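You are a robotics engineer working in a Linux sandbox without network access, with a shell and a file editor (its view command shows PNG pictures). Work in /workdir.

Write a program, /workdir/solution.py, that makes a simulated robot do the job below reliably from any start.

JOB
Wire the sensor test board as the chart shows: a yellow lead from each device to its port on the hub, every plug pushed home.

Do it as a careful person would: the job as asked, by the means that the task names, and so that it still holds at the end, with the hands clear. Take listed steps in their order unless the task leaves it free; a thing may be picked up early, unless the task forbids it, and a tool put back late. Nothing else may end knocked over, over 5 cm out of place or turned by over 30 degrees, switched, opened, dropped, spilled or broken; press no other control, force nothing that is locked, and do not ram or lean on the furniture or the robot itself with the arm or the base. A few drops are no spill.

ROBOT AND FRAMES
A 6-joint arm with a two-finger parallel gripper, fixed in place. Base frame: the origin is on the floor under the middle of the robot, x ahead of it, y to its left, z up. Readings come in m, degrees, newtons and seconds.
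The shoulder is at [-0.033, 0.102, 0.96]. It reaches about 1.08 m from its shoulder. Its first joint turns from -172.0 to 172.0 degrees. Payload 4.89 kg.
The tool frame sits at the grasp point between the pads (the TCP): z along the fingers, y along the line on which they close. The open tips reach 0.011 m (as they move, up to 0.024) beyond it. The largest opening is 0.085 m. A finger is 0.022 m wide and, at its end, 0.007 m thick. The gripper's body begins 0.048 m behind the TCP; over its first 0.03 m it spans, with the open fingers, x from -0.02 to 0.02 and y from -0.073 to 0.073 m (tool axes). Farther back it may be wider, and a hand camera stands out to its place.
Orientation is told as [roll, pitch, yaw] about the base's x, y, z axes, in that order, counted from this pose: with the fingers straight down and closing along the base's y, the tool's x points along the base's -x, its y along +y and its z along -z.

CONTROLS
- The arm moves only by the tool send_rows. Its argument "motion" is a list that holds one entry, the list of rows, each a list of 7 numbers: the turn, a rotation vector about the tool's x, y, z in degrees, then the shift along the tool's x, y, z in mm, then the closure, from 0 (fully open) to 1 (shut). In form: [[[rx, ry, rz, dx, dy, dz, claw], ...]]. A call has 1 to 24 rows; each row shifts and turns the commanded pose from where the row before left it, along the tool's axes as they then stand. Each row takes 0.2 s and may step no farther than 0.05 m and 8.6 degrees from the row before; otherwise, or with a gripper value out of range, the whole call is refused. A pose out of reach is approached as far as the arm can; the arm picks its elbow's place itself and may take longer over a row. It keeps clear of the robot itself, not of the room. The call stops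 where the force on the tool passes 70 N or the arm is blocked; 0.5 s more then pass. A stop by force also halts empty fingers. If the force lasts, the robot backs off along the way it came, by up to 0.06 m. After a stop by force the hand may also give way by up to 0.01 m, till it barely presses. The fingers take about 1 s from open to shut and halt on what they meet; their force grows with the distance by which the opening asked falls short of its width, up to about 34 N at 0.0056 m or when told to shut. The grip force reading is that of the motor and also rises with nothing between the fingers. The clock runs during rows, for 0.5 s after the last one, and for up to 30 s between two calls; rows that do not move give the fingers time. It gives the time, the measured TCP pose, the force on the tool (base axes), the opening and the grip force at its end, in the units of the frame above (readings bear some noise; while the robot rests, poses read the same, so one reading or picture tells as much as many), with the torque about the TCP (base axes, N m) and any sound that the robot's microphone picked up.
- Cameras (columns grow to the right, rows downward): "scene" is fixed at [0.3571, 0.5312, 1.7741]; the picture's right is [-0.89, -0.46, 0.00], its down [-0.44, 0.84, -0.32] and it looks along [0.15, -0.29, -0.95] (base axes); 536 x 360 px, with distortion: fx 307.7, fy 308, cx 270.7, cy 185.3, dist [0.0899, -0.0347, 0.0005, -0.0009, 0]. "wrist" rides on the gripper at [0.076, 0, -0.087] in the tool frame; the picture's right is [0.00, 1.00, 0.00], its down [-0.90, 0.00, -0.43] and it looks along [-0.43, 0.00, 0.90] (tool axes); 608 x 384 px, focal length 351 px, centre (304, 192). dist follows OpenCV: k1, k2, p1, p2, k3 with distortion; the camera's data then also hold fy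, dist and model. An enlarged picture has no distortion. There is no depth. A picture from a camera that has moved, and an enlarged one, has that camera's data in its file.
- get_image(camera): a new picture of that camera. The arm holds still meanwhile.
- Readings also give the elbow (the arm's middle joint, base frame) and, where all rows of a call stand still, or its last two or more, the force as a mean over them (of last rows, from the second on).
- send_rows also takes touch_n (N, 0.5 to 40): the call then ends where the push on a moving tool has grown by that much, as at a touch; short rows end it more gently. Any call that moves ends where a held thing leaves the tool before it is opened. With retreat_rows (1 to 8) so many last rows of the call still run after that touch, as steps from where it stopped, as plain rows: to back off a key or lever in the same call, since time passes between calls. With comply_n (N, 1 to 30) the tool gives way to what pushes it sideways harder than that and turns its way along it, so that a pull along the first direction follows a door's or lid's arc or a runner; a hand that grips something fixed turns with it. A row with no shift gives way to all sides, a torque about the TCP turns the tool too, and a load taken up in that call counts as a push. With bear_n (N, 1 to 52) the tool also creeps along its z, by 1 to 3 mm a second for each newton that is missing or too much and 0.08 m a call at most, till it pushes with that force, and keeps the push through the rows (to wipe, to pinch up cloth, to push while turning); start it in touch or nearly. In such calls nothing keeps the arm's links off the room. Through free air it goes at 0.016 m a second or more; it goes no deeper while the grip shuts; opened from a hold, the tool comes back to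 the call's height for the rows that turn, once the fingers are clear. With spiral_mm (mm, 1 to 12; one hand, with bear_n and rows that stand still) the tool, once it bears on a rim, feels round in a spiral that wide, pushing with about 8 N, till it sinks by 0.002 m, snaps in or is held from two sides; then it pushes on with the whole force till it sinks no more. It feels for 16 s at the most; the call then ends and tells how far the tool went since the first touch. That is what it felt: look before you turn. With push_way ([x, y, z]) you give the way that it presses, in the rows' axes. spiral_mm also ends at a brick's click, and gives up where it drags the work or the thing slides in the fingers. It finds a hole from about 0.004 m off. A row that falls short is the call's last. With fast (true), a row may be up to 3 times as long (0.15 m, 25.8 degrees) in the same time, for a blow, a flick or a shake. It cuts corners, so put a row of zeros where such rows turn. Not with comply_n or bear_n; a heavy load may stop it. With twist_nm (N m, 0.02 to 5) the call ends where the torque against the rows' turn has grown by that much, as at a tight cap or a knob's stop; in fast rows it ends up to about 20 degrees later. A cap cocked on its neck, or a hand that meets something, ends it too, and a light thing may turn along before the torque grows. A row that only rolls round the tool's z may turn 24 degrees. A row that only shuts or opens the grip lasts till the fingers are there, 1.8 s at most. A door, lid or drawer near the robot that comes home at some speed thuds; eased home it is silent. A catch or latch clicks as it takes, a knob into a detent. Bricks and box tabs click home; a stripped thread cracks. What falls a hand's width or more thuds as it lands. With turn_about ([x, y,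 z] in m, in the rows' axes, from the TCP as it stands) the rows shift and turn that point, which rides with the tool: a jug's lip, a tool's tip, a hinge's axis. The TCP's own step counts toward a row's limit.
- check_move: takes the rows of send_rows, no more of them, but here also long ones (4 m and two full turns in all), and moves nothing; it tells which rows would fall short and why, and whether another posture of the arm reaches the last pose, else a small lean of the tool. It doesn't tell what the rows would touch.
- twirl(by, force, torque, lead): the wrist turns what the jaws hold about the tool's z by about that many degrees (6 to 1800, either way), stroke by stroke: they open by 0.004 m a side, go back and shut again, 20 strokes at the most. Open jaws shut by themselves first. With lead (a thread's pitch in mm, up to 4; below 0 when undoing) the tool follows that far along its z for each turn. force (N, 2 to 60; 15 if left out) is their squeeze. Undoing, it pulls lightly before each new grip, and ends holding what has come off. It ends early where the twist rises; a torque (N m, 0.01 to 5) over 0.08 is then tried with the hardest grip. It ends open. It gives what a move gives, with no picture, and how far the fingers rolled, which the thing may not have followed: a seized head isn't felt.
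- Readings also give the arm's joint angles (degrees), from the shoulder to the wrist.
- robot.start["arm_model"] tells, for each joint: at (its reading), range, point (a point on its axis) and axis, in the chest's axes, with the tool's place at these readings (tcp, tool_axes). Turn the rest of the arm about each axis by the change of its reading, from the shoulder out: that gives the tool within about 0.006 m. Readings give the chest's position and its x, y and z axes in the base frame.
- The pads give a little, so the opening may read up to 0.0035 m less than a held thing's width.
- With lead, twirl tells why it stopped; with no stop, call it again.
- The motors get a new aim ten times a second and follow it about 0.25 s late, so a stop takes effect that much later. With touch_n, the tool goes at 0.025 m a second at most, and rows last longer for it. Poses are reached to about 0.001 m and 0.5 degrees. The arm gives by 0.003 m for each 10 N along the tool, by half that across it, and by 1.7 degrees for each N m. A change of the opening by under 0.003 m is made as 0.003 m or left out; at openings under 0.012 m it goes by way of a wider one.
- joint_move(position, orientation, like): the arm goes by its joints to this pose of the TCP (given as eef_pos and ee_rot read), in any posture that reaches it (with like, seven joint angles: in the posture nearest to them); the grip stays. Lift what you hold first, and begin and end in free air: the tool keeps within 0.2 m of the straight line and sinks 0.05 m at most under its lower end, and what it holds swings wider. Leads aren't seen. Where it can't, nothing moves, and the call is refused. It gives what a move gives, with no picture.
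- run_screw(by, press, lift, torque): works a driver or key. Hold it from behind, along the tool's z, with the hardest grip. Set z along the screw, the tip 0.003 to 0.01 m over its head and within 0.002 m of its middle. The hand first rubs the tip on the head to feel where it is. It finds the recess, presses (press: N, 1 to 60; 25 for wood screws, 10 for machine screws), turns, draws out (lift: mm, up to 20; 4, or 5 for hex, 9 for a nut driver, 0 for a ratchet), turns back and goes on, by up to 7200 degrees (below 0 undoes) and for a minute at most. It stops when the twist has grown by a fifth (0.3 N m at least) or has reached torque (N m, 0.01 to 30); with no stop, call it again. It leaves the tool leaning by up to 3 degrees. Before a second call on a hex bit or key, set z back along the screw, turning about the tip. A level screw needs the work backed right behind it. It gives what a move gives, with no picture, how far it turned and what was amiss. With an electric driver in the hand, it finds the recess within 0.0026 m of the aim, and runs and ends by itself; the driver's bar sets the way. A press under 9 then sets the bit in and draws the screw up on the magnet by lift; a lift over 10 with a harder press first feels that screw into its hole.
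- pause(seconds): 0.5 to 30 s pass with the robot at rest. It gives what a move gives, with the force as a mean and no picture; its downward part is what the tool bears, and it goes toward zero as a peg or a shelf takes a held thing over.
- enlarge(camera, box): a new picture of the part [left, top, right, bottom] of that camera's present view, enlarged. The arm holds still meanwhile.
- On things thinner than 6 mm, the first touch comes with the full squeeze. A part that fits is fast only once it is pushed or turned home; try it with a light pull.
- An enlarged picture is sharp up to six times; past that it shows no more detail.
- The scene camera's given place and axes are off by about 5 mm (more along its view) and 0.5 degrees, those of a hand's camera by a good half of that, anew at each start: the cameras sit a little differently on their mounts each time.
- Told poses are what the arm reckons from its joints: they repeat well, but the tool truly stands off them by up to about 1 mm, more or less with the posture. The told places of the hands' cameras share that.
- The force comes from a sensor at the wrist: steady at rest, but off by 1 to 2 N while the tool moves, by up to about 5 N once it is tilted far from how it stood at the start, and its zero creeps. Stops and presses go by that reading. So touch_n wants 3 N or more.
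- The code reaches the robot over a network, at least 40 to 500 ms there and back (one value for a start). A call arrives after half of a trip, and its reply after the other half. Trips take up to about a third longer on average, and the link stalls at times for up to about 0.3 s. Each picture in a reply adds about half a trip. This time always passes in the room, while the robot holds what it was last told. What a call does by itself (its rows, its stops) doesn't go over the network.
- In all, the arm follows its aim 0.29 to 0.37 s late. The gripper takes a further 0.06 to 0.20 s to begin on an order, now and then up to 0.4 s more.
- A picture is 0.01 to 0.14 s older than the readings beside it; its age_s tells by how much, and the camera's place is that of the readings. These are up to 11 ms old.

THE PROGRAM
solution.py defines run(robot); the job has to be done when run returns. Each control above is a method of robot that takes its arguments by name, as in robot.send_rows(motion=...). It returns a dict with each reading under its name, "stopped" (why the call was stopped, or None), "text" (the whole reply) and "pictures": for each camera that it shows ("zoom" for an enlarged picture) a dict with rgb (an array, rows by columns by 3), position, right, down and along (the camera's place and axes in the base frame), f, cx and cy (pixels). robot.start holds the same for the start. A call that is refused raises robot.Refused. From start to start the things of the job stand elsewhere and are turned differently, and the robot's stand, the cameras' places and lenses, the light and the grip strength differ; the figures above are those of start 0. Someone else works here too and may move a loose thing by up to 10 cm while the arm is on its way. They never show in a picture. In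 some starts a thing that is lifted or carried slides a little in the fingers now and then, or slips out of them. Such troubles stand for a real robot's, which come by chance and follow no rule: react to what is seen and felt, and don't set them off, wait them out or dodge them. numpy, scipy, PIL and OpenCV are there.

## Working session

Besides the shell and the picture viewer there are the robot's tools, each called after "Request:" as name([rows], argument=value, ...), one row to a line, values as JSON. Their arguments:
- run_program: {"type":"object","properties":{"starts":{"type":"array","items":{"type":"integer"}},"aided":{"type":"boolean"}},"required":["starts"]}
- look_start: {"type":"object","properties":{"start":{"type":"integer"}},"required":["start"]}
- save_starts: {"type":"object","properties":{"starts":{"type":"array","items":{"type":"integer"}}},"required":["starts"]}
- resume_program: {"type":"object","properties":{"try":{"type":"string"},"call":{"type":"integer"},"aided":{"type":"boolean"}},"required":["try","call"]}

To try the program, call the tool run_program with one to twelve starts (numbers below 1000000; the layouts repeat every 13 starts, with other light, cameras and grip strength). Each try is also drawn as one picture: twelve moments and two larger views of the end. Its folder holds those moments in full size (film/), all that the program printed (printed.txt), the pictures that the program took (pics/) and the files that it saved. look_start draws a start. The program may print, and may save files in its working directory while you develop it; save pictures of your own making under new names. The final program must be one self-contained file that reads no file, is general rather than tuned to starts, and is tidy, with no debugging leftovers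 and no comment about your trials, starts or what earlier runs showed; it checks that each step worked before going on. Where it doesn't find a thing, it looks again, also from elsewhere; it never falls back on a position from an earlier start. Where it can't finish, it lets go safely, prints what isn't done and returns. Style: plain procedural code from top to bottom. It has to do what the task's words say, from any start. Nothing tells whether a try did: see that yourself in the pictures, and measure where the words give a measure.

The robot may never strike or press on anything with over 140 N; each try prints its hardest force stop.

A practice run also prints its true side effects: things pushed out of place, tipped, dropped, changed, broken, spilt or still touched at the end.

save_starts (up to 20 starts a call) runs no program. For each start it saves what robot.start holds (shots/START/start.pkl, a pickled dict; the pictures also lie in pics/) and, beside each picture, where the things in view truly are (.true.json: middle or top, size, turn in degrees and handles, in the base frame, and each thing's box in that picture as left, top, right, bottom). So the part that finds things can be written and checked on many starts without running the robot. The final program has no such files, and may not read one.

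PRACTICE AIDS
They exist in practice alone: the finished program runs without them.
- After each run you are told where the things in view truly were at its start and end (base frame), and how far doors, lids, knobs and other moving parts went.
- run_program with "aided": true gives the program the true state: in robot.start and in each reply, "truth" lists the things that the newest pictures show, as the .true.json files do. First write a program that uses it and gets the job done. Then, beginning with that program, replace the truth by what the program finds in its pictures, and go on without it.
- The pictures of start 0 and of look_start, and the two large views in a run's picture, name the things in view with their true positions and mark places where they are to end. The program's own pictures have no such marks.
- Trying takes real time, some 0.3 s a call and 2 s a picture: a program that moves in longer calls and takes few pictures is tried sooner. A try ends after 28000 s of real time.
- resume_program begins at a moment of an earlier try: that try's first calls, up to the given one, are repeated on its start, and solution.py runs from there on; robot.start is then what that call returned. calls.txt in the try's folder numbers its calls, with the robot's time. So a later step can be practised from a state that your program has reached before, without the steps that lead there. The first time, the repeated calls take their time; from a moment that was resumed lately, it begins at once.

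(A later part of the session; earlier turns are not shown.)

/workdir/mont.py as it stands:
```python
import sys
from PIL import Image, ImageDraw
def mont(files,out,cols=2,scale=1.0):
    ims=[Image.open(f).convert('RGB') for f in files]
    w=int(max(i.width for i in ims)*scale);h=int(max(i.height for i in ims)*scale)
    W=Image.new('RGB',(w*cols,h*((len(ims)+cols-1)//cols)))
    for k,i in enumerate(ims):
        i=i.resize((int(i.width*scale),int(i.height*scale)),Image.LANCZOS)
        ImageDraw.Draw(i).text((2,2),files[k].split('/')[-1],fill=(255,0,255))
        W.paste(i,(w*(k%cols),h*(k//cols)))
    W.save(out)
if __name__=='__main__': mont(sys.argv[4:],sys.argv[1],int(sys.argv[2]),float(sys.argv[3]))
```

Request:
run_program(starts=[0,1,2,3,4,5,6,7,8,9,10,11], aided=true)

```text
start 0: the program ran to its end; ended at 9 s after 7 calls; force stops 0; side effects: none; picture: runs/008_start0/film.png
truly, at the start (base frame, m): yellow lead middle [0.498, 0.583, 0.743]; yellow plug middle [0.48, 0.483, 0.747], turned 8.0 degrees; yellow plug middle [0.52, 0.483, 0.747], turned 172.0 degrees; yellow lead middle [0.587, 0.556, 0.743]; yellow plug middle [0.556, 0.459, 0.747], turned 0.0 degrees; yellow plug middle [0.596, 0.454, 0.747], turned 165.0 degrees; yellow lead middle [0.689, 0.566, 0.743]; yellow plug middle [0.644, 0.475, 0.747], turned -9.0 degrees; yellow plug middle [0.682, 0.465, 0.747], turned 156.0 degrees; yellow lead middle [0.813, 0.547, 0.743]; yellow plug middle [0.767, 0.456, 0.747], turned -9.0 degrees; yellow plug middle [0.805, 0.446, 0.747], turned 155.0 degrees; yellow lead middle [0.517, -0.128, 0.743]; yellow plug middle [0.517, -0.026, 0.747], turned -3.0 degrees; yellow plug middle [0.556, -0.033, 0.747], turned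 155.0 degrees; yellow lead middle [0.604, -0.138, 0.743]
truly, at the end (base frame, m): yellow lead middle [0.498, 0.583, 0.743]; yellow plug middle [0.48, 0.483, 0.747], turned 8.0 degrees; yellow plug middle [0.52, 0.483, 0.747], turned 172.0 degrees; yellow lead middle [0.587, 0.556, 0.743]; yellow plug middle [0.556, 0.459, 0.747], turned 0.0 degrees; yellow plug middle [0.596, 0.454, 0.747], turned 165.0 degrees; yellow lead middle [0.689, 0.566, 0.743]; yellow plug middle [0.644, 0.475, 0.747], turned -9.0 degrees; yellow plug middle [0.682, 0.465, 0.747], turned 156.0 degrees; yellow lead middle [0.813, 0.547, 0.743]; yellow plug middle [0.767, 0.456, 0.747], turned -9.0 degrees; yellow plug middle [0.805, 0.446, 0.747], turned 155.0 degrees; yellow lead middle [0.517, -0.128, 0.743]; yellow plug middle [0.517, -0.026, 0.747], turned -3.0 degrees; yellow plug middle [0.556, -0.033, 0.747], turned 155.0 degrees; yellow lead middle [0.604, -0.138, 0.743]
go [0.5183 0.22   1.2289] err mm [-0.2 -0.3 -0.1] deg [ 0.2  -0.1   0.18] None [0.0, 0.2, 0.1] 0.0852 [9.8, 3.9, 0.0, 72.1, 71.2, 89.0, 9.6] {} t 2.9 1.5
look o0 [('zoom', (384, 608, 3), 350.8)] 0.9
[]
go [0.5614 0.22   1.1334] err mm [-0.   0.3 -0.7] deg [ 0.09  0.4  -0.06] None [-0.6, 0.2, 0.9] 0.0852 [11.7, -5.4, 0.0, 105.8, 124.6, 94.7, 10.8] {} t 5.2 1.0
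look c0 [('zoom', (384, 608, 3), 350.8)] 1.3
look c1 [('zoom', (384, 608, 3), 701.5)] 0.8
[]
go [0.682  0.1057 1.1461] err mm [-0.3 -0.5 -0.7] deg [ 0.13 -0.04 -0.17] None [-0.9, 0.2, 0.6] 0.0852 [-6.2, 9.0, 0.0, 84.2, 105.5, 81.1, -35.1] {} t 8.3 1.1
look d0 [('zoom', (384, 608, 3), 350.8)] 0.9
[]

start 1: the program ran to its end; ended at 7 s after 7 calls; force stops 0; side effects: none; picture: runs/008_start1/film.png
truly, at the start (base frame, m): yellow lead middle [0.573, 0.546, 0.743]; yellow plug middle [0.592, 0.446, 0.747], turned 29.0 degrees; yellow plug middle [0.629, 0.461, 0.747], turned -167.0 degrees; yellow lead middle [0.684, 0.577, 0.743]; yellow plug middle [0.709, 0.479, 0.747], turned 32.0 degrees; yellow plug middle [0.745, 0.496, 0.747], turned -163.0 degrees; yellow lead middle [0.915, 0.49, 0.743]; yellow plug middle [0.914, 0.388, 0.747], turned 17.0 degrees; yellow plug middle [0.953, 0.396, 0.747], turned -178.0 degrees; yellow lead middle [0.812, 0.545, 0.743]; yellow plug middle [0.786, 0.447, 0.747], turned 3.0 degrees; yellow plug middle [0.826, 0.444, 0.747], turned 167.0 degrees; yellow lead middle [0.575, -0.136, 0.743]; yellow plug middle [0.606, -0.039, 0.747], turned -20.0 degrees; yellow plug middle [0.641, -0.058, 0.747], turned 138.0 degrees; yellow lead middle [0.78, -0.168, 0.745]
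truly, at the end (base frame, m): yellow lead middle [0.573, 0.546, 0.743]; yellow plug middle [0.592, 0.446, 0.747], turned 29.0 degrees; yellow plug middle [0.629, 0.461, 0.747], turned -167.0 degrees; yellow lead middle [0.684, 0.577, 0.743]; yellow plug middle [0.709, 0.479, 0.747], turned 32.0 degrees; yellow plug middle [0.745, 0.496, 0.747], turned -163.0 degrees; yellow lead middle [0.915, 0.49, 0.743]; yellow plug middle [0.914, 0.388, 0.747], turned 17.0 degrees; yellow plug middle [0.953, 0.396, 0.747], turned -178.0 degrees; yellow lead middle [0.812, 0.545, 0.743]; yellow plug middle [0.786, 0.447, 0.747], turned 3.0 degrees; yellow plug middle [0.826, 0.444, 0.747], turned 167.0 degrees; yellow lead middle [0.575, -0.136, 0.743]; yellow plug middle [0.606, -0.039, 0.747], turned -20.0 degrees; yellow plug middle [0.641, -0.058, 0.747], turned 138.0 degrees; yellow plug middle [0.763, -0.067, 0.747], turned 15.0 degrees
go [0.5183 0.22   1.2289] err mm [ 0.3 -1.  -0. ] deg [ 0.1  -0.1   0.09] None [-0.2, 0.1, 0.3] 0.0853 [9.8, 4.0, 0.0, 72.1, 71.2, 89.1, 9.7] {} t 2.8 1.4
look o0 [('zoom', (384, 608, 3), 350.8)] 0.7
[]
go [0.5614 0.22   1.1334] err mm [-0.3 -0.1 -0. ] deg [-0.   0.2  0.2] None [0.0, 0.9, 0.6] 0.0853 [11.6, -5.5, 0.0, 106.0, 124.8, 94.7, 10.4] {} t 4.8 0.7
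look c0 [('zoom', (384, 608, 3), 350.8)] 1.4
look c1 [('zoom', (384, 608, 3), 701.5)] 0.9
[]
go [0.682  0.1057 1.1461] err mm [ 0.3 -1.  -0.2] deg [-0.02  0.22  0.13] None [0.5, 0.4, -0.1] 0.0853 [-6.2, 9.3, 0.0, 83.7, 104.9, 81.2, -35.4] {} t 7.0 0.8
look d0 [('zoom', (384, 608, 3), 350.8)] 1.0
[]

start 2: the program ran to its end; ended at 7 s after 7 calls; force stops 0; side effects: none; picture: runs/008_start2/film.png
truly, at the start (base frame, m): yellow lead middle [0.496, 0.655, 0.743]; yellow plug middle [0.494, 0.554, 0.747], turned 17.0 degrees; yellow plug middle [0.533, 0.561, 0.747], turned -179.0 degrees; yellow lead middle [0.611, 0.664, 0.743]; yellow plug middle [0.599, 0.563, 0.747], turned 11.0 degrees; yellow plug middle [0.639, 0.567, 0.747], turned 176.0 degrees; yellow lead middle [0.678, 0.658, 0.743]; yellow plug middle [0.68, 0.556, 0.747], turned 19.0 degrees; yellow plug middle [0.719, 0.565, 0.747], turned -177.0 degrees; yellow lead middle [0.771, 0.649, 0.743]; yellow plug middle [0.754, 0.549, 0.747], turned 8.0 degrees; yellow plug middle [0.794, 0.55, 0.747], turned 173.0 degrees; yellow lead middle [0.494, -0.042, 0.743]; yellow plug middle [0.525, 0.055, 0.747], turned -21.0 degrees; yellow plug middle [0.561, 0.036, 0.747], turned 137.0 degrees; yellow lead middle [0.639, -0.025, 0.743]
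truly, at the end (base frame, m): yellow lead middle [0.496, 0.655, 0.743]; yellow plug middle [0.494, 0.554, 0.747], turned 17.0 degrees; yellow plug middle [0.533, 0.561, 0.747], turned -179.0 degrees; yellow lead middle [0.611, 0.664, 0.743]; yellow plug middle [0.599, 0.563, 0.747], turned 11.0 degrees; yellow plug middle [0.639, 0.567, 0.747], turned 176.0 degrees; yellow lead middle [0.678, 0.658, 0.743]; yellow plug middle [0.68, 0.556, 0.747], turned 19.0 degrees; yellow plug middle [0.719, 0.565, 0.747], turned -177.0 degrees; yellow lead middle [0.771, 0.649, 0.743]; yellow plug middle [0.754, 0.549, 0.747], turned 8.0 degrees; yellow plug middle [0.794, 0.55, 0.747], turned 173.0 degrees; yellow lead middle [0.494, -0.042, 0.743]; yellow plug middle [0.525, 0.055, 0.747], turned -21.0 degrees; yellow plug middle [0.561, 0.036, 0.747], turned 137.0 degrees; yellow lead middle [0.639, -0.025, 0.743]
go [0.5183 0.22   1.2289] err mm [-0.4  0.2  0.2] deg [-0.3  -0.4  -0.07] None [-1.0, -0.1, -0.2] 0.0852 [10.2, 3.9, 0.0, 72.2, 71.5, 89.5, 10.2] {} t 2.4 1.1
look o0 [('zoom', (384, 608, 3), 350.8)] 1.0
[]
go [0.5614 0.22   1.1334] err mm [ 0.1  0.  -0.6] deg [ 0.   0.1 -0.1] None [-0.3, -1.0, -0.9] 0.0852 [11.8, -5.5, 0.0, 106.0, 125.1, 94.9, 10.8] {} t 4.3 0.9
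look c0 [('zoom', (384, 608, 3), 350.8)] 1.7
look c1 [('zoom', (384, 608, 3), 701.5)] 0.8
[]
go [0.682  0.1057 1.1461] err mm [-0.  -0.8 -0. ] deg [ 0.1  -0.17 -0.2 ] None [0.1, -0.8, -0.4] 0.0852 [-6.2, 9.0, 0.0, 84.1, 105.5, 81.2, -35.0] {} t 6.9 0.8
look d0 [('zoom', (384, 608, 3), 350.8)] 1.0
[]

start 3: the program ran to its end; ended at 7 s after 7 calls; force stops 0; side effects: none; picture: runs/008_start3/film.png
truly, at the start (base frame, m): yellow lead middle [0.513, 0.546, 0.743]; yellow plug middle [0.545, 0.45, 0.747], turned 36.0 degrees; yellow plug middle [0.58, 0.469, 0.747], turned -160.0 degrees; yellow lead middle [0.653, 0.593, 0.743]; yellow plug middle [0.657, 0.491, 0.747], turned 20.0 degrees; yellow plug middle [0.696, 0.5, 0.747], turned -176.0 degrees; yellow lead middle [0.76, 0.541, 0.743]; yellow plug middle [0.743, 0.44, 0.747], turned 8.0 degrees; yellow plug middle [0.783, 0.441, 0.747], turned 173.0 degrees; yellow lead middle [0.877, 0.563, 0.743]; yellow plug middle [0.88, 0.461, 0.747], turned 20.0 degrees; yellow plug middle [0.919, 0.47, 0.747], turned -176.0 degrees; yellow lead middle [0.649, -0.154, 0.743]; yellow plug middle [0.624, -0.055, 0.747], turned 12.0 degrees; yellow plug middle [0.664, -0.053, 0.747], turned 169.0 degrees; yellow lead middle [0.709, -0.16, 0.743]
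truly, at the end (base frame, m): yellow lead middle [0.513, 0.546, 0.743]; yellow plug middle [0.545, 0.45, 0.747], turned 36.0 degrees; yellow plug middle [0.58, 0.469, 0.747], turned -160.0 degrees; yellow lead middle [0.653, 0.593, 0.743]; yellow plug middle [0.657, 0.491, 0.747], turned 20.0 degrees; yellow plug middle [0.696, 0.5, 0.747], turned -176.0 degrees; yellow lead middle [0.76, 0.541, 0.743]; yellow plug middle [0.743, 0.44, 0.747], turned 8.0 degrees; yellow plug middle [0.783, 0.441, 0.747], turned 173.0 degrees; yellow lead middle [0.877, 0.563, 0.743]; yellow plug middle [0.88, 0.461, 0.747], turned 20.0 degrees; yellow plug middle [0.919, 0.47, 0.747], turned -176.0 degrees; yellow lead middle [0.709, -0.16, 0.743]; yellow lead middle [0.791, -0.183, 0.743]; yellow plug middle [0.815, -0.084, 0.747], turned 164.0 degrees; wiring chart middle [0.959, 0.095, 0.873], turned -92.0 degrees
go [0.5183 0.22   1.2289] err mm [-0.  -1.1  0.3] deg [ 0.  -0.2  0.1] None [0.0, -0.5, -0.5] 0.0853 [9.9, 3.9, 0.0, 72.2, 71.4, 89.2, 9.7] {} t 2.5 1.1
look o0 [('zoom', (384, 608, 3), 350.8)] 1.5
[]
go [0.5614 0.22   1.1334] err mm [-0.6 -0.2  0.4] deg [-0.09  0.2   0.26] None [-0.8, 1.3, 0.2] 0.0853 [11.7, -5.5, 0.0, 106.0, 124.8, 94.9, 10.4] {} t 4.2 0.9
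look c0 [('zoom', (384, 608, 3), 350.8)] 2.7
look c1 [('zoom', (384, 608, 3), 701.5)] 0.8
[]
go [0.682  0.1057 1.1461] err mm [-0.  -0.4  0.1] deg [ 0.27 -0.08  0.05] None [-0.9, -0.1, -0.1] 0.0853 [-6.2, 9.1, 0.0, 84.0, 105.3, 81.0, -35.3] {} t 6.4 0.9
look d0 [('zoom', (384, 608, 3), 350.8)] 1.0
[]

start 4: the program ran to its end; ended at 8 s after 7 calls; force stops 0; side effects: none; picture: runs/008_start4/film.png
truly, at the start (base frame, m): yellow lead middle [0.362, 0.682, 0.743]; yellow plug middle [0.39, 0.585, 0.747], turned 34.0 degrees; yellow plug middle [0.426, 0.603, 0.747], turned -162.0 degrees; yellow lead middle [0.508, 0.677, 0.743]; yellow plug middle [0.506, 0.575, 0.747], turned 17.0 degrees; yellow plug middle [0.545, 0.582, 0.747], turned -179.0 degrees; yellow lead middle [0.653, 0.686, 0.743]; yellow plug middle [0.601, 0.598, 0.747], turned -14.0 degrees; yellow plug middle [0.638, 0.585, 0.747], turned 149.0 degrees; yellow lead middle [0.718, 0.692, 0.743]; yellow plug middle [0.7, 0.592, 0.747], turned 9.0 degrees; yellow plug middle [0.74, 0.593, 0.747], turned 174.0 degrees; yellow lead middle [0.43, -0.062, 0.743]; yellow plug middle [0.435, 0.04, 0.747], turned -6.0 degrees; yellow plug middle [0.474, 0.03, 0.747], turned 152.0 degrees; yellow lead middle [0.601, -0.052, 0.743]
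truly, at the end (base frame, m): yellow lead middle [0.362, 0.682, 0.743]; yellow plug middle [0.39, 0.585, 0.747], turned 34.0 degrees; yellow plug middle [0.426, 0.603, 0.747], turned -162.0 degrees; yellow lead middle [0.508, 0.677, 0.743]; yellow plug middle [0.506, 0.575, 0.747], turned 17.0 degrees; yellow plug middle [0.545, 0.582, 0.747], turned -179.0 degrees; yellow lead middle [0.653, 0.686, 0.743]; yellow plug middle [0.601, 0.598, 0.747], turned -14.0 degrees; yellow plug middle [0.638, 0.585, 0.747], turned 149.0 degrees; yellow lead middle [0.718, 0.692, 0.743]; yellow plug middle [0.7, 0.592, 0.747], turned 9.0 degrees; yellow plug middle [0.74, 0.593, 0.747], turned 174.0 degrees; yellow lead middle [0.43, -0.062, 0.743]; yellow plug middle [0.435, 0.04, 0.747], turned -6.0 degrees; yellow plug middle [0.474, 0.03, 0.747], turned 152.0 degrees; yellow lead middle [0.601, -0.052, 0.743]
go [0.5183 0.22   1.2289] err mm [-0.  -0.5  0.1] deg [ 0.3  -0.1   0.17] None [-0.4, -0.2, 0.1] 0.0853 [9.8, 3.9, 0.0, 72.2, 71.3, 88.9, 9.5] {} t 2.6 1.0
look o0 [('zoom', (384, 608, 3), 350.8)] 0.7
[]
go [0.5614 0.22   1.1334] err mm [ 0.3 -0.3  0.3] deg [ 0.18  0.3  -0.12] None [0.9, 0.7, 1.3] 0.0853 [11.6, -5.4, 0.0, 105.8, 124.6, 94.8, 10.8] {} t 4.8 0.7
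look c0 [('zoom', (384, 608, 3), 350.8)] 1.9
look c1 [('zoom', (384, 608, 3), 701.5)] 0.7
[]
go [0.682  0.1057 1.1461] err mm [ 0.3 -0.7  0.3] deg [-0.08 -0.05  0.27] None [0.3, -0.1, 0.2] 0.0853 [-6.1, 9.2, 0.0, 83.8, 105.2, 81.3, -35.4] {} t 7.8 1.1
look d0 [('zoom', (384, 608, 3), 350.8)] 0.7
[]

start 5: the program ran to its end; ended at 10 s after 7 calls; force stops 0; side effects: none; picture: runs/008_start5/film.png
truly, at the start (base frame, m): yellow lead middle [0.529, 0.626, 0.743]; yellow plug middle [0.493, 0.531, 0.747], turned -2.0 degrees; yellow plug middle [0.533, 0.525, 0.747], turned 162.0 degrees; yellow lead middle [0.617, 0.649, 0.743]; yellow plug middle [0.597, 0.546, 0.747], turned 21.0 degrees; yellow plug middle [0.626, 0.554, 0.747], turned 26.0 degrees; yellow lead middle [0.7, 0.598, 0.743]; yellow plug middle [0.688, 0.498, 0.747], turned 84.0 degrees; yellow plug middle [0.727, 0.499, 0.747], turned 158.0 degrees; yellow lead middle [0.792, 0.586, 0.743]; yellow plug middle [0.827, 0.491, 0.747], turned 38.0 degrees; yellow plug middle [0.861, 0.512, 0.747], turned -158.0 degrees; yellow lead middle [0.625, -0.099, 0.744]; yellow plug middle [0.553, -0.028, 0.747], turned 36.0 degrees; yellow plug middle [0.585, -0.004, 0.747], turned -1.0 degrees; yellow lead middle [0.653, -0.081, 0.744]
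truly, at the end (base frame, m): yellow lead middle [0.529, 0.626, 0.743]; yellow plug middle [0.493, 0.531, 0.747], turned -2.0 degrees; yellow plug middle [0.533, 0.525, 0.747], turned 162.0 degrees; yellow lead middle [0.617, 0.649, 0.743]; yellow plug middle [0.597, 0.546, 0.747], turned 21.0 degrees; yellow plug middle [0.626, 0.554, 0.747], turned 26.0 degrees; yellow lead middle [0.7, 0.598, 0.743]; yellow plug middle [0.688, 0.498, 0.747], turned 84.0 degrees; yellow plug middle [0.727, 0.499, 0.747], turned 158.0 degrees; yellow lead middle [0.792, 0.586, 0.743]; yellow plug middle [0.827, 0.491, 0.747], turned 38.0 degrees; yellow plug middle [0.861, 0.512, 0.747], turned -158.0 degrees; yellow lead middle [0.625, -0.099, 0.744]; yellow plug middle [0.553, -0.028, 0.747], turned 36.0 degrees; yellow plug middle [0.585, -0.004, 0.747], turned -1.0 degrees; yellow lead middle [0.653, -0.081, 0.744]
go [0.5183 0.22   1.2289] err mm [-0.3  0.   0.2] deg [-0.3  -0.2   0.13] None [-0.2, -0.4, -0.1] 0.0852 [10.1, 4.0, 0.0, 72.1, 71.3, 89.4, 10.0] {} t 3.2 1.7
look o0 [('zoom', (384, 608, 3), 350.8)] 1.2
[]
go [0.5614 0.22   1.1334] err mm [ 0.4 -0.8 -0.5] deg [-0.18  0.4   0.12] None [-0.1, -0.2, 0.7] 0.0852 [11.7, -5.4, 0.0, 105.8, 124.6, 94.9, 10.5] {} t 5.6 0.8
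look c0 [('zoom', (384, 608, 3), 350.8)] 1.4
look c1 [('zoom', (384, 608, 3), 701.5)] 1.0
[]
go [0.682  0.1057 1.1461] err mm [-0.3 -0.4 -0.5] deg [ 0.  -0.   0.1] None [0.0, 0.1, 0.0] 0.0852 [-6.1, 9.1, 0.0, 84.0, 105.3, 81.2, -35.2] {} t 8.9 1.1
look d0 [('zoom', (384, 608, 3), 350.8)] 0.9
[]

start 6: the program ran to its end; ended at 7 s after 7 calls; force stops 0; side effects: none; picture: runs/008_start6/film.png
truly, at the start (base frame, m): yellow lead middle [0.512, 0.56, 0.743]; yellow plug middle [0.464, 0.47, 0.747], turned -9.0 degrees; yellow plug middle [0.502, 0.459, 0.747], turned 151.0 degrees; yellow lead middle [0.59, 0.62, 0.744]; yellow plug middle [0.553, 0.517, 0.747], turned 162.0 degrees; yellow plug middle [0.59, 0.527, 0.747], turned -179.0 degrees; yellow lead middle [0.643, 0.613, 0.744]; yellow plug middle [0.646, 0.513, 0.747], turned 14.0 degrees; yellow plug middle [0.683, 0.518, 0.747], turned 15.0 degrees; yellow lead middle [0.773, 0.571, 0.743]; yellow plug middle [0.729, 0.48, 0.747], turned -8.0 degrees; yellow plug middle [0.767, 0.47, 0.747], turned 157.0 degrees; yellow lead middle [0.527, -0.163, 0.743]; yellow plug middle [0.516, -0.061, 0.747], turned 3.0 degrees; yellow plug middle [0.556, -0.065, 0.747], turned 161.0 degrees; yellow lead middle [0.637, -0.132, 0.743]
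truly, at the end (base frame, m): yellow lead middle [0.512, 0.56, 0.743]; yellow plug middle [0.464, 0.47, 0.747], turned -9.0 degrees; yellow plug middle [0.502, 0.459, 0.747], turned 151.0 degrees; yellow lead middle [0.59, 0.62, 0.744]; yellow plug middle [0.553, 0.517, 0.747], turned 162.0 degrees; yellow plug middle [0.59, 0.527, 0.747], turned -179.0 degrees; yellow lead middle [0.643, 0.613, 0.744]; yellow plug middle [0.646, 0.513, 0.747], turned 14.0 degrees; yellow plug middle [0.683, 0.518, 0.747], turned 15.0 degrees; yellow lead middle [0.773, 0.571, 0.743]; yellow plug middle [0.729, 0.48, 0.747], turned -8.0 degrees; yellow plug middle [0.767, 0.47, 0.747], turned 157.0 degrees; yellow lead middle [0.527, -0.163, 0.743]; yellow plug middle [0.516, -0.061, 0.747], turned 3.0 degrees; yellow plug middle [0.556, -0.065, 0.747], turned 161.0 degrees; yellow lead middle [0.637, -0.132, 0.743]
go [0.5183 0.22   1.2289] err mm [0.3 0.1 0.4] deg [-0.2  -0.3  -0.08] None [-0.2, 0.0, -0.1] 0.0853 [10.1, 4.0, 0.0, 72.1, 71.4, 89.4, 10.1] {} t 2.3 1.7
look o0 [('zoom', (384, 608, 3), 350.8)] 0.9
[]
go [0.5614 0.22   1.1334] err mm [ 0.1 -0.1  0.8] deg [ 0.18  0.1  -0.02] None [0.0, -0.3, 1.8] 0.0853 [11.7, -5.5, 0.0, 105.9, 124.9, 94.8, 10.7] {} t 4.2 0.7
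look c0 [('zoom', (384, 608, 3), 350.8)] 1.4
look c1 [('zoom', (384, 608, 3), 701.5)] 0.8
[]
go [0.682  0.1057 1.1461] err mm [ 0.2 -0.2 -0.1] deg [ 0.3   0.06 -0.22] None [0.4, 0.0, 0.8] 0.0853 [-6.2, 9.2, 0.0, 83.9, 105.3, 81.0, -35.0] {} t 6.6 0.8
look d0 [('zoom', (384, 608, 3), 350.8)] 1.2
[]

start 7: the program ran to its end; ended at 8 s after 7 calls; force stops 0; side effects: none; picture: runs/008_start7/film.png
truly, at the start (base frame, m): yellow lead middle [0.453, 0.705, 0.743]; yellow plug middle [0.421, 0.609, 0.747], turned -1.0 degrees; yellow plug middle [0.46, 0.604, 0.747], turned 163.0 degrees; yellow lead middle [0.581, 0.694, 0.745]; yellow plug middle [0.52, 0.611, 0.747], turned 154.0 degrees; yellow plug middle [0.557, 0.596, 0.747], turned 162.0 degrees; yellow lead middle [0.608, 0.643, 0.743]; yellow plug middle [0.6, 0.542, 0.747], turned 16.0 degrees; yellow plug middle [0.639, 0.546, 0.747], turned 176.0 degrees; yellow lead middle [0.741, 0.687, 0.743]; yellow plug middle [0.687, 0.601, 0.747], turned -14.0 degrees; yellow plug middle [0.725, 0.587, 0.747], turned 150.0 degrees; yellow lead middle [0.437, -0.04, 0.743]; yellow plug middle [0.466, 0.058, 0.747], turned 161.0 degrees; yellow lead middle [0.592, -0.082, 0.743]; yellow plug middle [0.555, 0.013, 0.747], turned 19.0 degrees
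truly, at the end (base frame, m): yellow lead middle [0.453, 0.705, 0.743]; yellow plug middle [0.421, 0.609, 0.747], turned -1.0 degrees; yellow plug middle [0.46, 0.604, 0.747], turned 163.0 degrees; yellow lead middle [0.581, 0.694, 0.745]; yellow plug middle [0.52, 0.611, 0.747], turned 154.0 degrees; yellow plug middle [0.557, 0.596, 0.747], turned 162.0 degrees; yellow lead middle [0.608, 0.643, 0.743]; yellow plug middle [0.6, 0.542, 0.747], turned 16.0 degrees; yellow plug middle [0.639, 0.546, 0.747], turned 176.0 degrees; yellow lead middle [0.741, 0.687, 0.743]; yellow plug middle [0.687, 0.601, 0.747], turned -14.0 degrees; yellow plug middle [0.725, 0.587, 0.747], turned 150.0 degrees; yellow lead middle [0.437, -0.04, 0.743]; yellow plug middle [0.426, 0.062, 0.747], turned 3.0 degrees; yellow plug middle [0.466, 0.058, 0.747], turned 161.0 degrees; yellow lead middle [0.592, -0.082, 0.743]
go [0.5183 0.22   1.2289] err mm [0.6 0.1 0.1] deg [ 0.2  -0.1   0.08] None [-0.1, 0.2, 0.1] 0.0851 [9.9, 4.0, 0.0, 72.1, 71.3, 89.0, 9.7] {} t 3.4 1.6
look o0 [('zoom', (384, 608, 3), 350.8)] 0.9
[]
go [0.5614 0.22   1.1334] err mm [-0.   0.6  0.1] deg [0.09 0.4  0.24] None [-0.9, 1.1, -0.3] 0.0851 [11.7, -5.4, 0.0, 105.7, 124.6, 94.7, 10.5] {} t 5.3 0.6
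look c0 [('zoom', (384, 608, 3), 350.8)] 1.6
look c1 [('zoom', (384, 608, 3), 701.5)] 0.6
[]
go [0.682  0.1057 1.1461] err mm [-0.   0.5 -0.3] deg [ 0.  -0.   0.2] None [-0.5, 0.2, -0.1] 0.0851 [-6.0, 9.1, 0.0, 84.0, 105.3, 81.2, -35.3] {} t 7.8 0.8
look d0 [('zoom', (384, 608, 3), 350.8)] 0.7
[]

start 8: the program ran to its end; ended at 9 s after 7 calls; force stops 0; side effects: none; picture: runs/008_start8/film.png
truly, at the start (base frame, m): yellow lead middle [0.403, 0.503, 0.743]; yellow plug middle [0.366, 0.408, 0.747], turned -3.0 degrees; yellow plug middle [0.405, 0.401, 0.747], turned 161.0 degrees; yellow lead middle [0.559, 0.496, 0.743]; yellow plug middle [0.499, 0.413, 0.747], turned -18.0 degrees; yellow plug middle [0.536, 0.397, 0.747], turned 147.0 degrees; yellow lead middle [0.642, 0.517, 0.743]; yellow plug middle [0.594, 0.427, 0.747], turned -10.0 degrees; yellow plug middle [0.632, 0.415, 0.747], turned 154.0 degrees; yellow lead middle [0.725, 0.503, 0.743]; yellow plug middle [0.682, 0.411, 0.747], turned -7.0 degrees; yellow plug middle [0.721, 0.401, 0.747], turned 157.0 degrees; yellow lead middle [0.414, -0.193, 0.743]; yellow plug middle [0.388, -0.094, 0.747], turned 12.0 degrees; yellow plug middle [0.428, -0.091, 0.747], turned 170.0 degrees; yellow lead middle [0.496, -0.239, 0.743]
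truly, at the end (base frame, m): yellow lead middle [0.403, 0.503, 0.743]; yellow plug middle [0.366, 0.408, 0.747], turned -3.0 degrees; yellow plug middle [0.405, 0.401, 0.747], turned 161.0 degrees; yellow lead middle [0.559, 0.496, 0.743]; yellow plug middle [0.499, 0.413, 0.747], turned -18.0 degrees; yellow plug middle [0.536, 0.397, 0.747], turned 147.0 degrees; yellow lead middle [0.642, 0.517, 0.743]; yellow plug middle [0.594, 0.427, 0.747], turned -10.0 degrees; yellow plug middle [0.632, 0.415, 0.747], turned 154.0 degrees; yellow lead middle [0.725, 0.503, 0.743]; yellow plug middle [0.682, 0.411, 0.747], turned -7.0 degrees; yellow plug middle [0.721, 0.401, 0.747], turned 157.0 degrees; yellow lead middle [0.414, -0.193, 0.743]; yellow plug middle [0.388, -0.094, 0.747], turned 12.0 degrees; yellow plug middle [0.428, -0.091, 0.747], turned 170.0 degrees; yellow lead middle [0.496, -0.239, 0.743]
go [0.5183 0.22   1.2289] err mm [ 0.1 -0.1 -0. ] deg [ 0.3  -0.3   0.07] None [-0.3, 0.6, -0.7] 0.0853 [9.8, 3.8, 0.0, 72.3, 71.5, 88.9, 9.7] {} t 2.5 1.0
look o0 [('zoom', (384, 608, 3), 350.8)] 0.9
[]
go [0.5614 0.22   1.1334] err mm [0.3 0.  0.1] deg [-0.   0.1  0.2] None [0.6, -0.5, 0.1] 0.0853 [11.7, -5.5, 0.0, 105.9, 124.9, 94.8, 10.5] {} t 4.9 1.0
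look c0 [('zoom', (384, 608, 3), 350.8)] 1.0
look c1 [('zoom', (384, 608, 3), 701.5)] 0.8
[]
go [0.682  0.1057 1.1461] err mm [ 0.7 -0.5  0.1] deg [0.08 0.05 0.03] None [0.2, 0.6, -0.5] 0.0853 [-6.1, 9.2, 0.0, 83.8, 105.2, 81.1, -35.2] {} t 8.0 1.3
look d0 [('zoom', (384, 608, 3), 350.8)] 0.9
[]

start 9: the program ran to its end; ended at 9 s after 7 calls; force stops 0; side effects: none; picture: runs/008_start9/film.png
truly, at the start (base frame, m): yellow lead middle [0.456, 0.632, 0.743]; yellow plug middle [0.475, 0.532, 0.747], turned 29.0 degrees; yellow plug middle [0.512, 0.547, 0.747], turned -167.0 degrees; yellow lead middle [0.619, 0.64, 0.744]; yellow plug middle [0.565, 0.553, 0.747], turned 23.0 degrees; yellow plug middle [0.603, 0.54, 0.747], turned -113.0 degrees; yellow lead middle [0.656, 0.612, 0.744]; yellow plug middle [0.646, 0.51, 0.747], turned -175.0 degrees; yellow plug middle [0.686, 0.515, 0.747], turned -175.0 degrees; yellow lead middle [0.734, 0.661, 0.743]; yellow plug middle [0.738, 0.559, 0.747], turned 20.0 degrees; yellow plug middle [0.777, 0.568, 0.747], turned -175.0 degrees; yellow lead middle [0.481, -0.106, 0.743]; yellow plug middle [0.434, -0.016, 0.747], turned 25.0 degrees; yellow plug middle [0.472, -0.004, 0.747], turned 72.0 degrees; yellow lead middle [0.538, -0.083, 0.743]
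truly, at the end (base frame, m): yellow lead middle [0.456, 0.632, 0.743]; yellow plug middle [0.475, 0.532, 0.747], turned 29.0 degrees; yellow plug middle [0.512, 0.547, 0.747], turned -167.0 degrees; yellow lead middle [0.619, 0.64, 0.744]; yellow plug middle [0.565, 0.553, 0.747], turned 23.0 degrees; yellow plug middle [0.603, 0.54, 0.747], turned -113.0 degrees; yellow lead middle [0.656, 0.612, 0.744]; yellow plug middle [0.646, 0.51, 0.747], turned -175.0 degrees; yellow plug middle [0.686, 0.515, 0.747], turned -175.0 degrees; yellow lead middle [0.734, 0.661, 0.743]; yellow plug middle [0.738, 0.559, 0.747], turned 20.0 degrees; yellow plug middle [0.777, 0.568, 0.747], turned -175.0 degrees; yellow lead middle [0.481, -0.106, 0.743]; yellow plug middle [0.434, -0.016, 0.747], turned 25.0 degrees; yellow plug middle [0.472, -0.004, 0.747], turned 72.0 degrees; yellow lead middle [0.538, -0.083, 0.743]
go [0.5183 0.22   1.2289] err mm [-0.8 -0.4  0.6] deg [-0.1  -0.3   0.01] None [0.5, -0.8, 0.4] 0.0852 [10.0, 3.8, 0.0, 72.2, 71.4, 89.3, 10.0] {} t 3.1 1.6
look o0 [('zoom', (384, 608, 3), 350.8)] 1.2
[]
go [0.5614 0.22   1.1334] err mm [-0.2 -0.5  0.7] deg [-0.   0.1  0.1] None [-0.8, -0.8, -0.7] 0.0852 [11.7, -5.5, 0.0, 106.0, 124.9, 94.9, 10.5] {} t 5.3 1.4
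look c0 [('zoom', (384, 608, 3), 350.8)] 2.6
look c1 [('zoom', (384, 608, 3), 701.5)] 1.2
[]
go [0.682  0.1057 1.1461] err mm [ 0.2 -0.2 -0. ] deg [0.22 0.01 0.05] None [-0.9, -0.3, -0.2] 0.0852 [-6.2, 9.2, 0.0, 83.9, 105.2, 81.0, -35.3] {} t 8.3 1.0
look d0 [('zoom', (384, 608, 3), 350.8)] 0.9
[]

start 10: the program ran to its end; ended at 8 s after 7 calls; force stops 0; side effects: none; picture: runs/008_start10/film.png
truly, at the start (base frame, m): yellow lead middle [0.447, 0.63, 0.743]; yellow plug middle [0.462, 0.53, 0.747], turned 28.0 degrees; yellow plug middle [0.499, 0.543, 0.747], turned -168.0 degrees; yellow lead middle [0.639, 0.656, 0.743]; yellow plug middle [0.594, 0.564, 0.747], turned -8.0 degrees; yellow plug middle [0.632, 0.554, 0.747], turned 156.0 degrees; yellow lead middle [0.783, 0.503, 0.743]; yellow plug middle [0.811, 0.405, 0.747], turned 38.0 degrees; yellow plug middle [0.847, 0.424, 0.747], turned -166.0 degrees; yellow lead middle [0.756, 0.635, 0.743]; yellow plug middle [0.781, 0.536, 0.747], turned 32.0 degrees; yellow plug middle [0.819, 0.555, 0.747], turned -164.0 degrees; yellow lead middle [0.559, -0.129, 0.743]; yellow plug middle [0.538, -0.029, 0.747], turned 9.0 degrees; yellow plug middle [0.578, -0.029, 0.747], turned 167.0 degrees; yellow lead middle [0.661, -0.072, 0.743]
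truly, at the end (base frame, m): yellow lead middle [0.447, 0.63, 0.743]; yellow plug middle [0.462, 0.53, 0.747], turned 28.0 degrees; yellow plug middle [0.499, 0.543, 0.747], turned -168.0 degrees; yellow lead middle [0.639, 0.656, 0.743]; yellow plug middle [0.594, 0.564, 0.747], turned -8.0 degrees; yellow plug middle [0.632, 0.554, 0.747], turned 156.0 degrees; yellow lead middle [0.783, 0.503, 0.743]; yellow plug middle [0.811, 0.405, 0.747], turned 38.0 degrees; yellow plug middle [0.847, 0.424, 0.747], turned -166.0 degrees; yellow lead middle [0.756, 0.635, 0.743]; yellow plug middle [0.781, 0.536, 0.747], turned 32.0 degrees; yellow plug middle [0.819, 0.555, 0.747], turned -164.0 degrees; yellow lead middle [0.559, -0.129, 0.743]; yellow plug middle [0.538, -0.029, 0.747], turned 9.0 degrees; yellow plug middle [0.578, -0.029, 0.747], turned 167.0 degrees; yellow lead middle [0.756, -0.102, 0.743]
go [0.5183 0.22   1.2289] err mm [ 0.2 -0.2  0.2] deg [-0.  -0.1 -0.2] None [0.2, 0.5, 0.2] 0.0853 [9.9, 4.0, 0.0, 72.0, 71.2, 89.1, 10.1] {} t 3.3 2.0
look o0 [('zoom', (384, 608, 3), 350.8)] 0.8
[]
go [0.5614 0.22   1.1334] err mm [-0.5  0.6 -0. ] deg [-0.   0.3  0.1] None [0.4, -0.7, 1.4] 0.0853 [11.8, -5.4, 0.0, 105.8, 124.6, 94.9, 10.7] {} t 5.4 1.2
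look c0 [('zoom', (384, 608, 3), 350.8)] 1.7
look c1 [('zoom', (384, 608, 3), 701.5)] 0.8
[]
go [0.682  0.1057 1.1461] err mm [-0.4 -0.4 -0.2] deg [0.22 0.01 0.05] None [0.8, -0.2, -0.1] 0.0853 [-6.2, 9.1, 0.0, 84.0, 105.3, 80.9, -35.3] {} t 8.0 1.2
look d0 [('zoom', (384, 608, 3), 350.8)] 0.7
[]

start 11: the program ran to its end; ended at 8 s after 7 calls; force stops 0; side effects: none; picture: runs/008_start11/film.png
truly, at the start (base frame, m): yellow lead middle [0.455, 0.565, 0.743]; yellow plug middle [0.46, 0.464, 0.747], turned 21.0 degrees; yellow plug middle [0.499, 0.474, 0.747], turned -175.0 degrees; yellow lead middle [0.557, 0.567, 0.743]; yellow plug middle [0.546, 0.466, 0.747], turned 12.0 degrees; yellow plug middle [0.586, 0.47, 0.747], turned 176.0 degrees; yellow lead middle [0.689, 0.573, 0.743]; yellow plug middle [0.629, 0.491, 0.747], turned -18.0 degrees; yellow plug middle [0.665, 0.474, 0.747], turned 146.0 degrees; yellow lead middle [0.769, 0.582, 0.743]; yellow plug middle [0.72, 0.493, 0.747], turned -11.0 degrees; yellow plug middle [0.757, 0.481, 0.747], turned 153.0 degrees; yellow lead middle [0.56, -0.144, 0.743]; yellow plug middle [0.496, -0.064, 0.747], turned 36.0 degrees; yellow plug middle [0.532, -0.046, 0.747], turned -166.0 degrees; yellow lead middle [0.656, -0.14, 0.743]
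truly, at the end (base frame, m): yellow lead middle [0.455, 0.565, 0.743]; yellow plug middle [0.46, 0.464, 0.747], turned 21.0 degrees; yellow plug middle [0.499, 0.474, 0.747], turned -175.0 degrees; yellow lead middle [0.557, 0.567, 0.743]; yellow plug middle [0.546, 0.466, 0.747], turned 12.0 degrees; yellow plug middle [0.586, 0.47, 0.747], turned 176.0 degrees; yellow lead middle [0.689, 0.573, 0.743]; yellow plug middle [0.629, 0.491, 0.747], turned -18.0 degrees; yellow plug middle [0.665, 0.474, 0.747], turned 146.0 degrees; yellow lead middle [0.769, 0.582, 0.743]; yellow plug middle [0.72, 0.493, 0.747], turned -11.0 degrees; yellow plug middle [0.757, 0.481, 0.747], turned 153.0 degrees; yellow lead middle [0.56, -0.144, 0.743]; yellow plug middle [0.496, -0.064, 0.747], turned 36.0 degrees; yellow plug middle [0.532, -0.046, 0.747], turned -166.0 degrees; yellow lead middle [0.656, -0.14, 0.743]
go [0.5183 0.22   1.2289] err mm [ 0.7 -0.5  0.5] deg [-0.  -0.1 -0.1] None [-0.4, -0.3, -0.1] 0.0852 [9.9, 4.1, 0.0, 71.9, 71.1, 89.2, 9.9] {} t 2.0 1.0
look o0 [('zoom', (384, 608, 3), 350.8)] 0.9
[]
go [0.5614 0.22   1.1334] err mm [ 0.4 -0.4 -0. ] deg [0.09 0.4  0.04] None [-0.1, 1.1, 0.7] 0.0852 [11.6, -5.4, 0.0, 105.7, 124.5, 94.7, 10.6] {} t 4.3 0.8
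look c0 [('zoom', (384, 608, 3), 350.8)] 1.1
look c1 [('zoom', (384, 608, 3), 701.5)] 0.7
[]
go [0.682  0.1057 1.1461] err mm [-0.2 -0.6 -0.3] deg [ 0.08  0.05 -0.07] None [-0.1, 0.8, -0.2] 0.0852 [-6.1, 9.1, 0.0, 84.0, 105.2, 81.2, -35.1] {} t 7.2 1.1
look d0 [('zoom', (384, 608, 3), 350.8)] 0.8
[]
```

```bash
cd /workdir; python3 mont.py v/m.png 3 0.9 $(for i in 0 1 2 3 4 5 6 7 8 9 10 11; do echo runs/008_start$i/o0_zoom.png; done);  python3 mont.py v/m2.png 4 0.75 $(for i in 0 1 2 3 4 5 6 7 8 9 10 11; do echo runs/008_start$i/c0_zoom.png; done) runs/008_start0/c1_zoom.png runs/008_start0/d0_zoom.png
```

```text
(no output)
```

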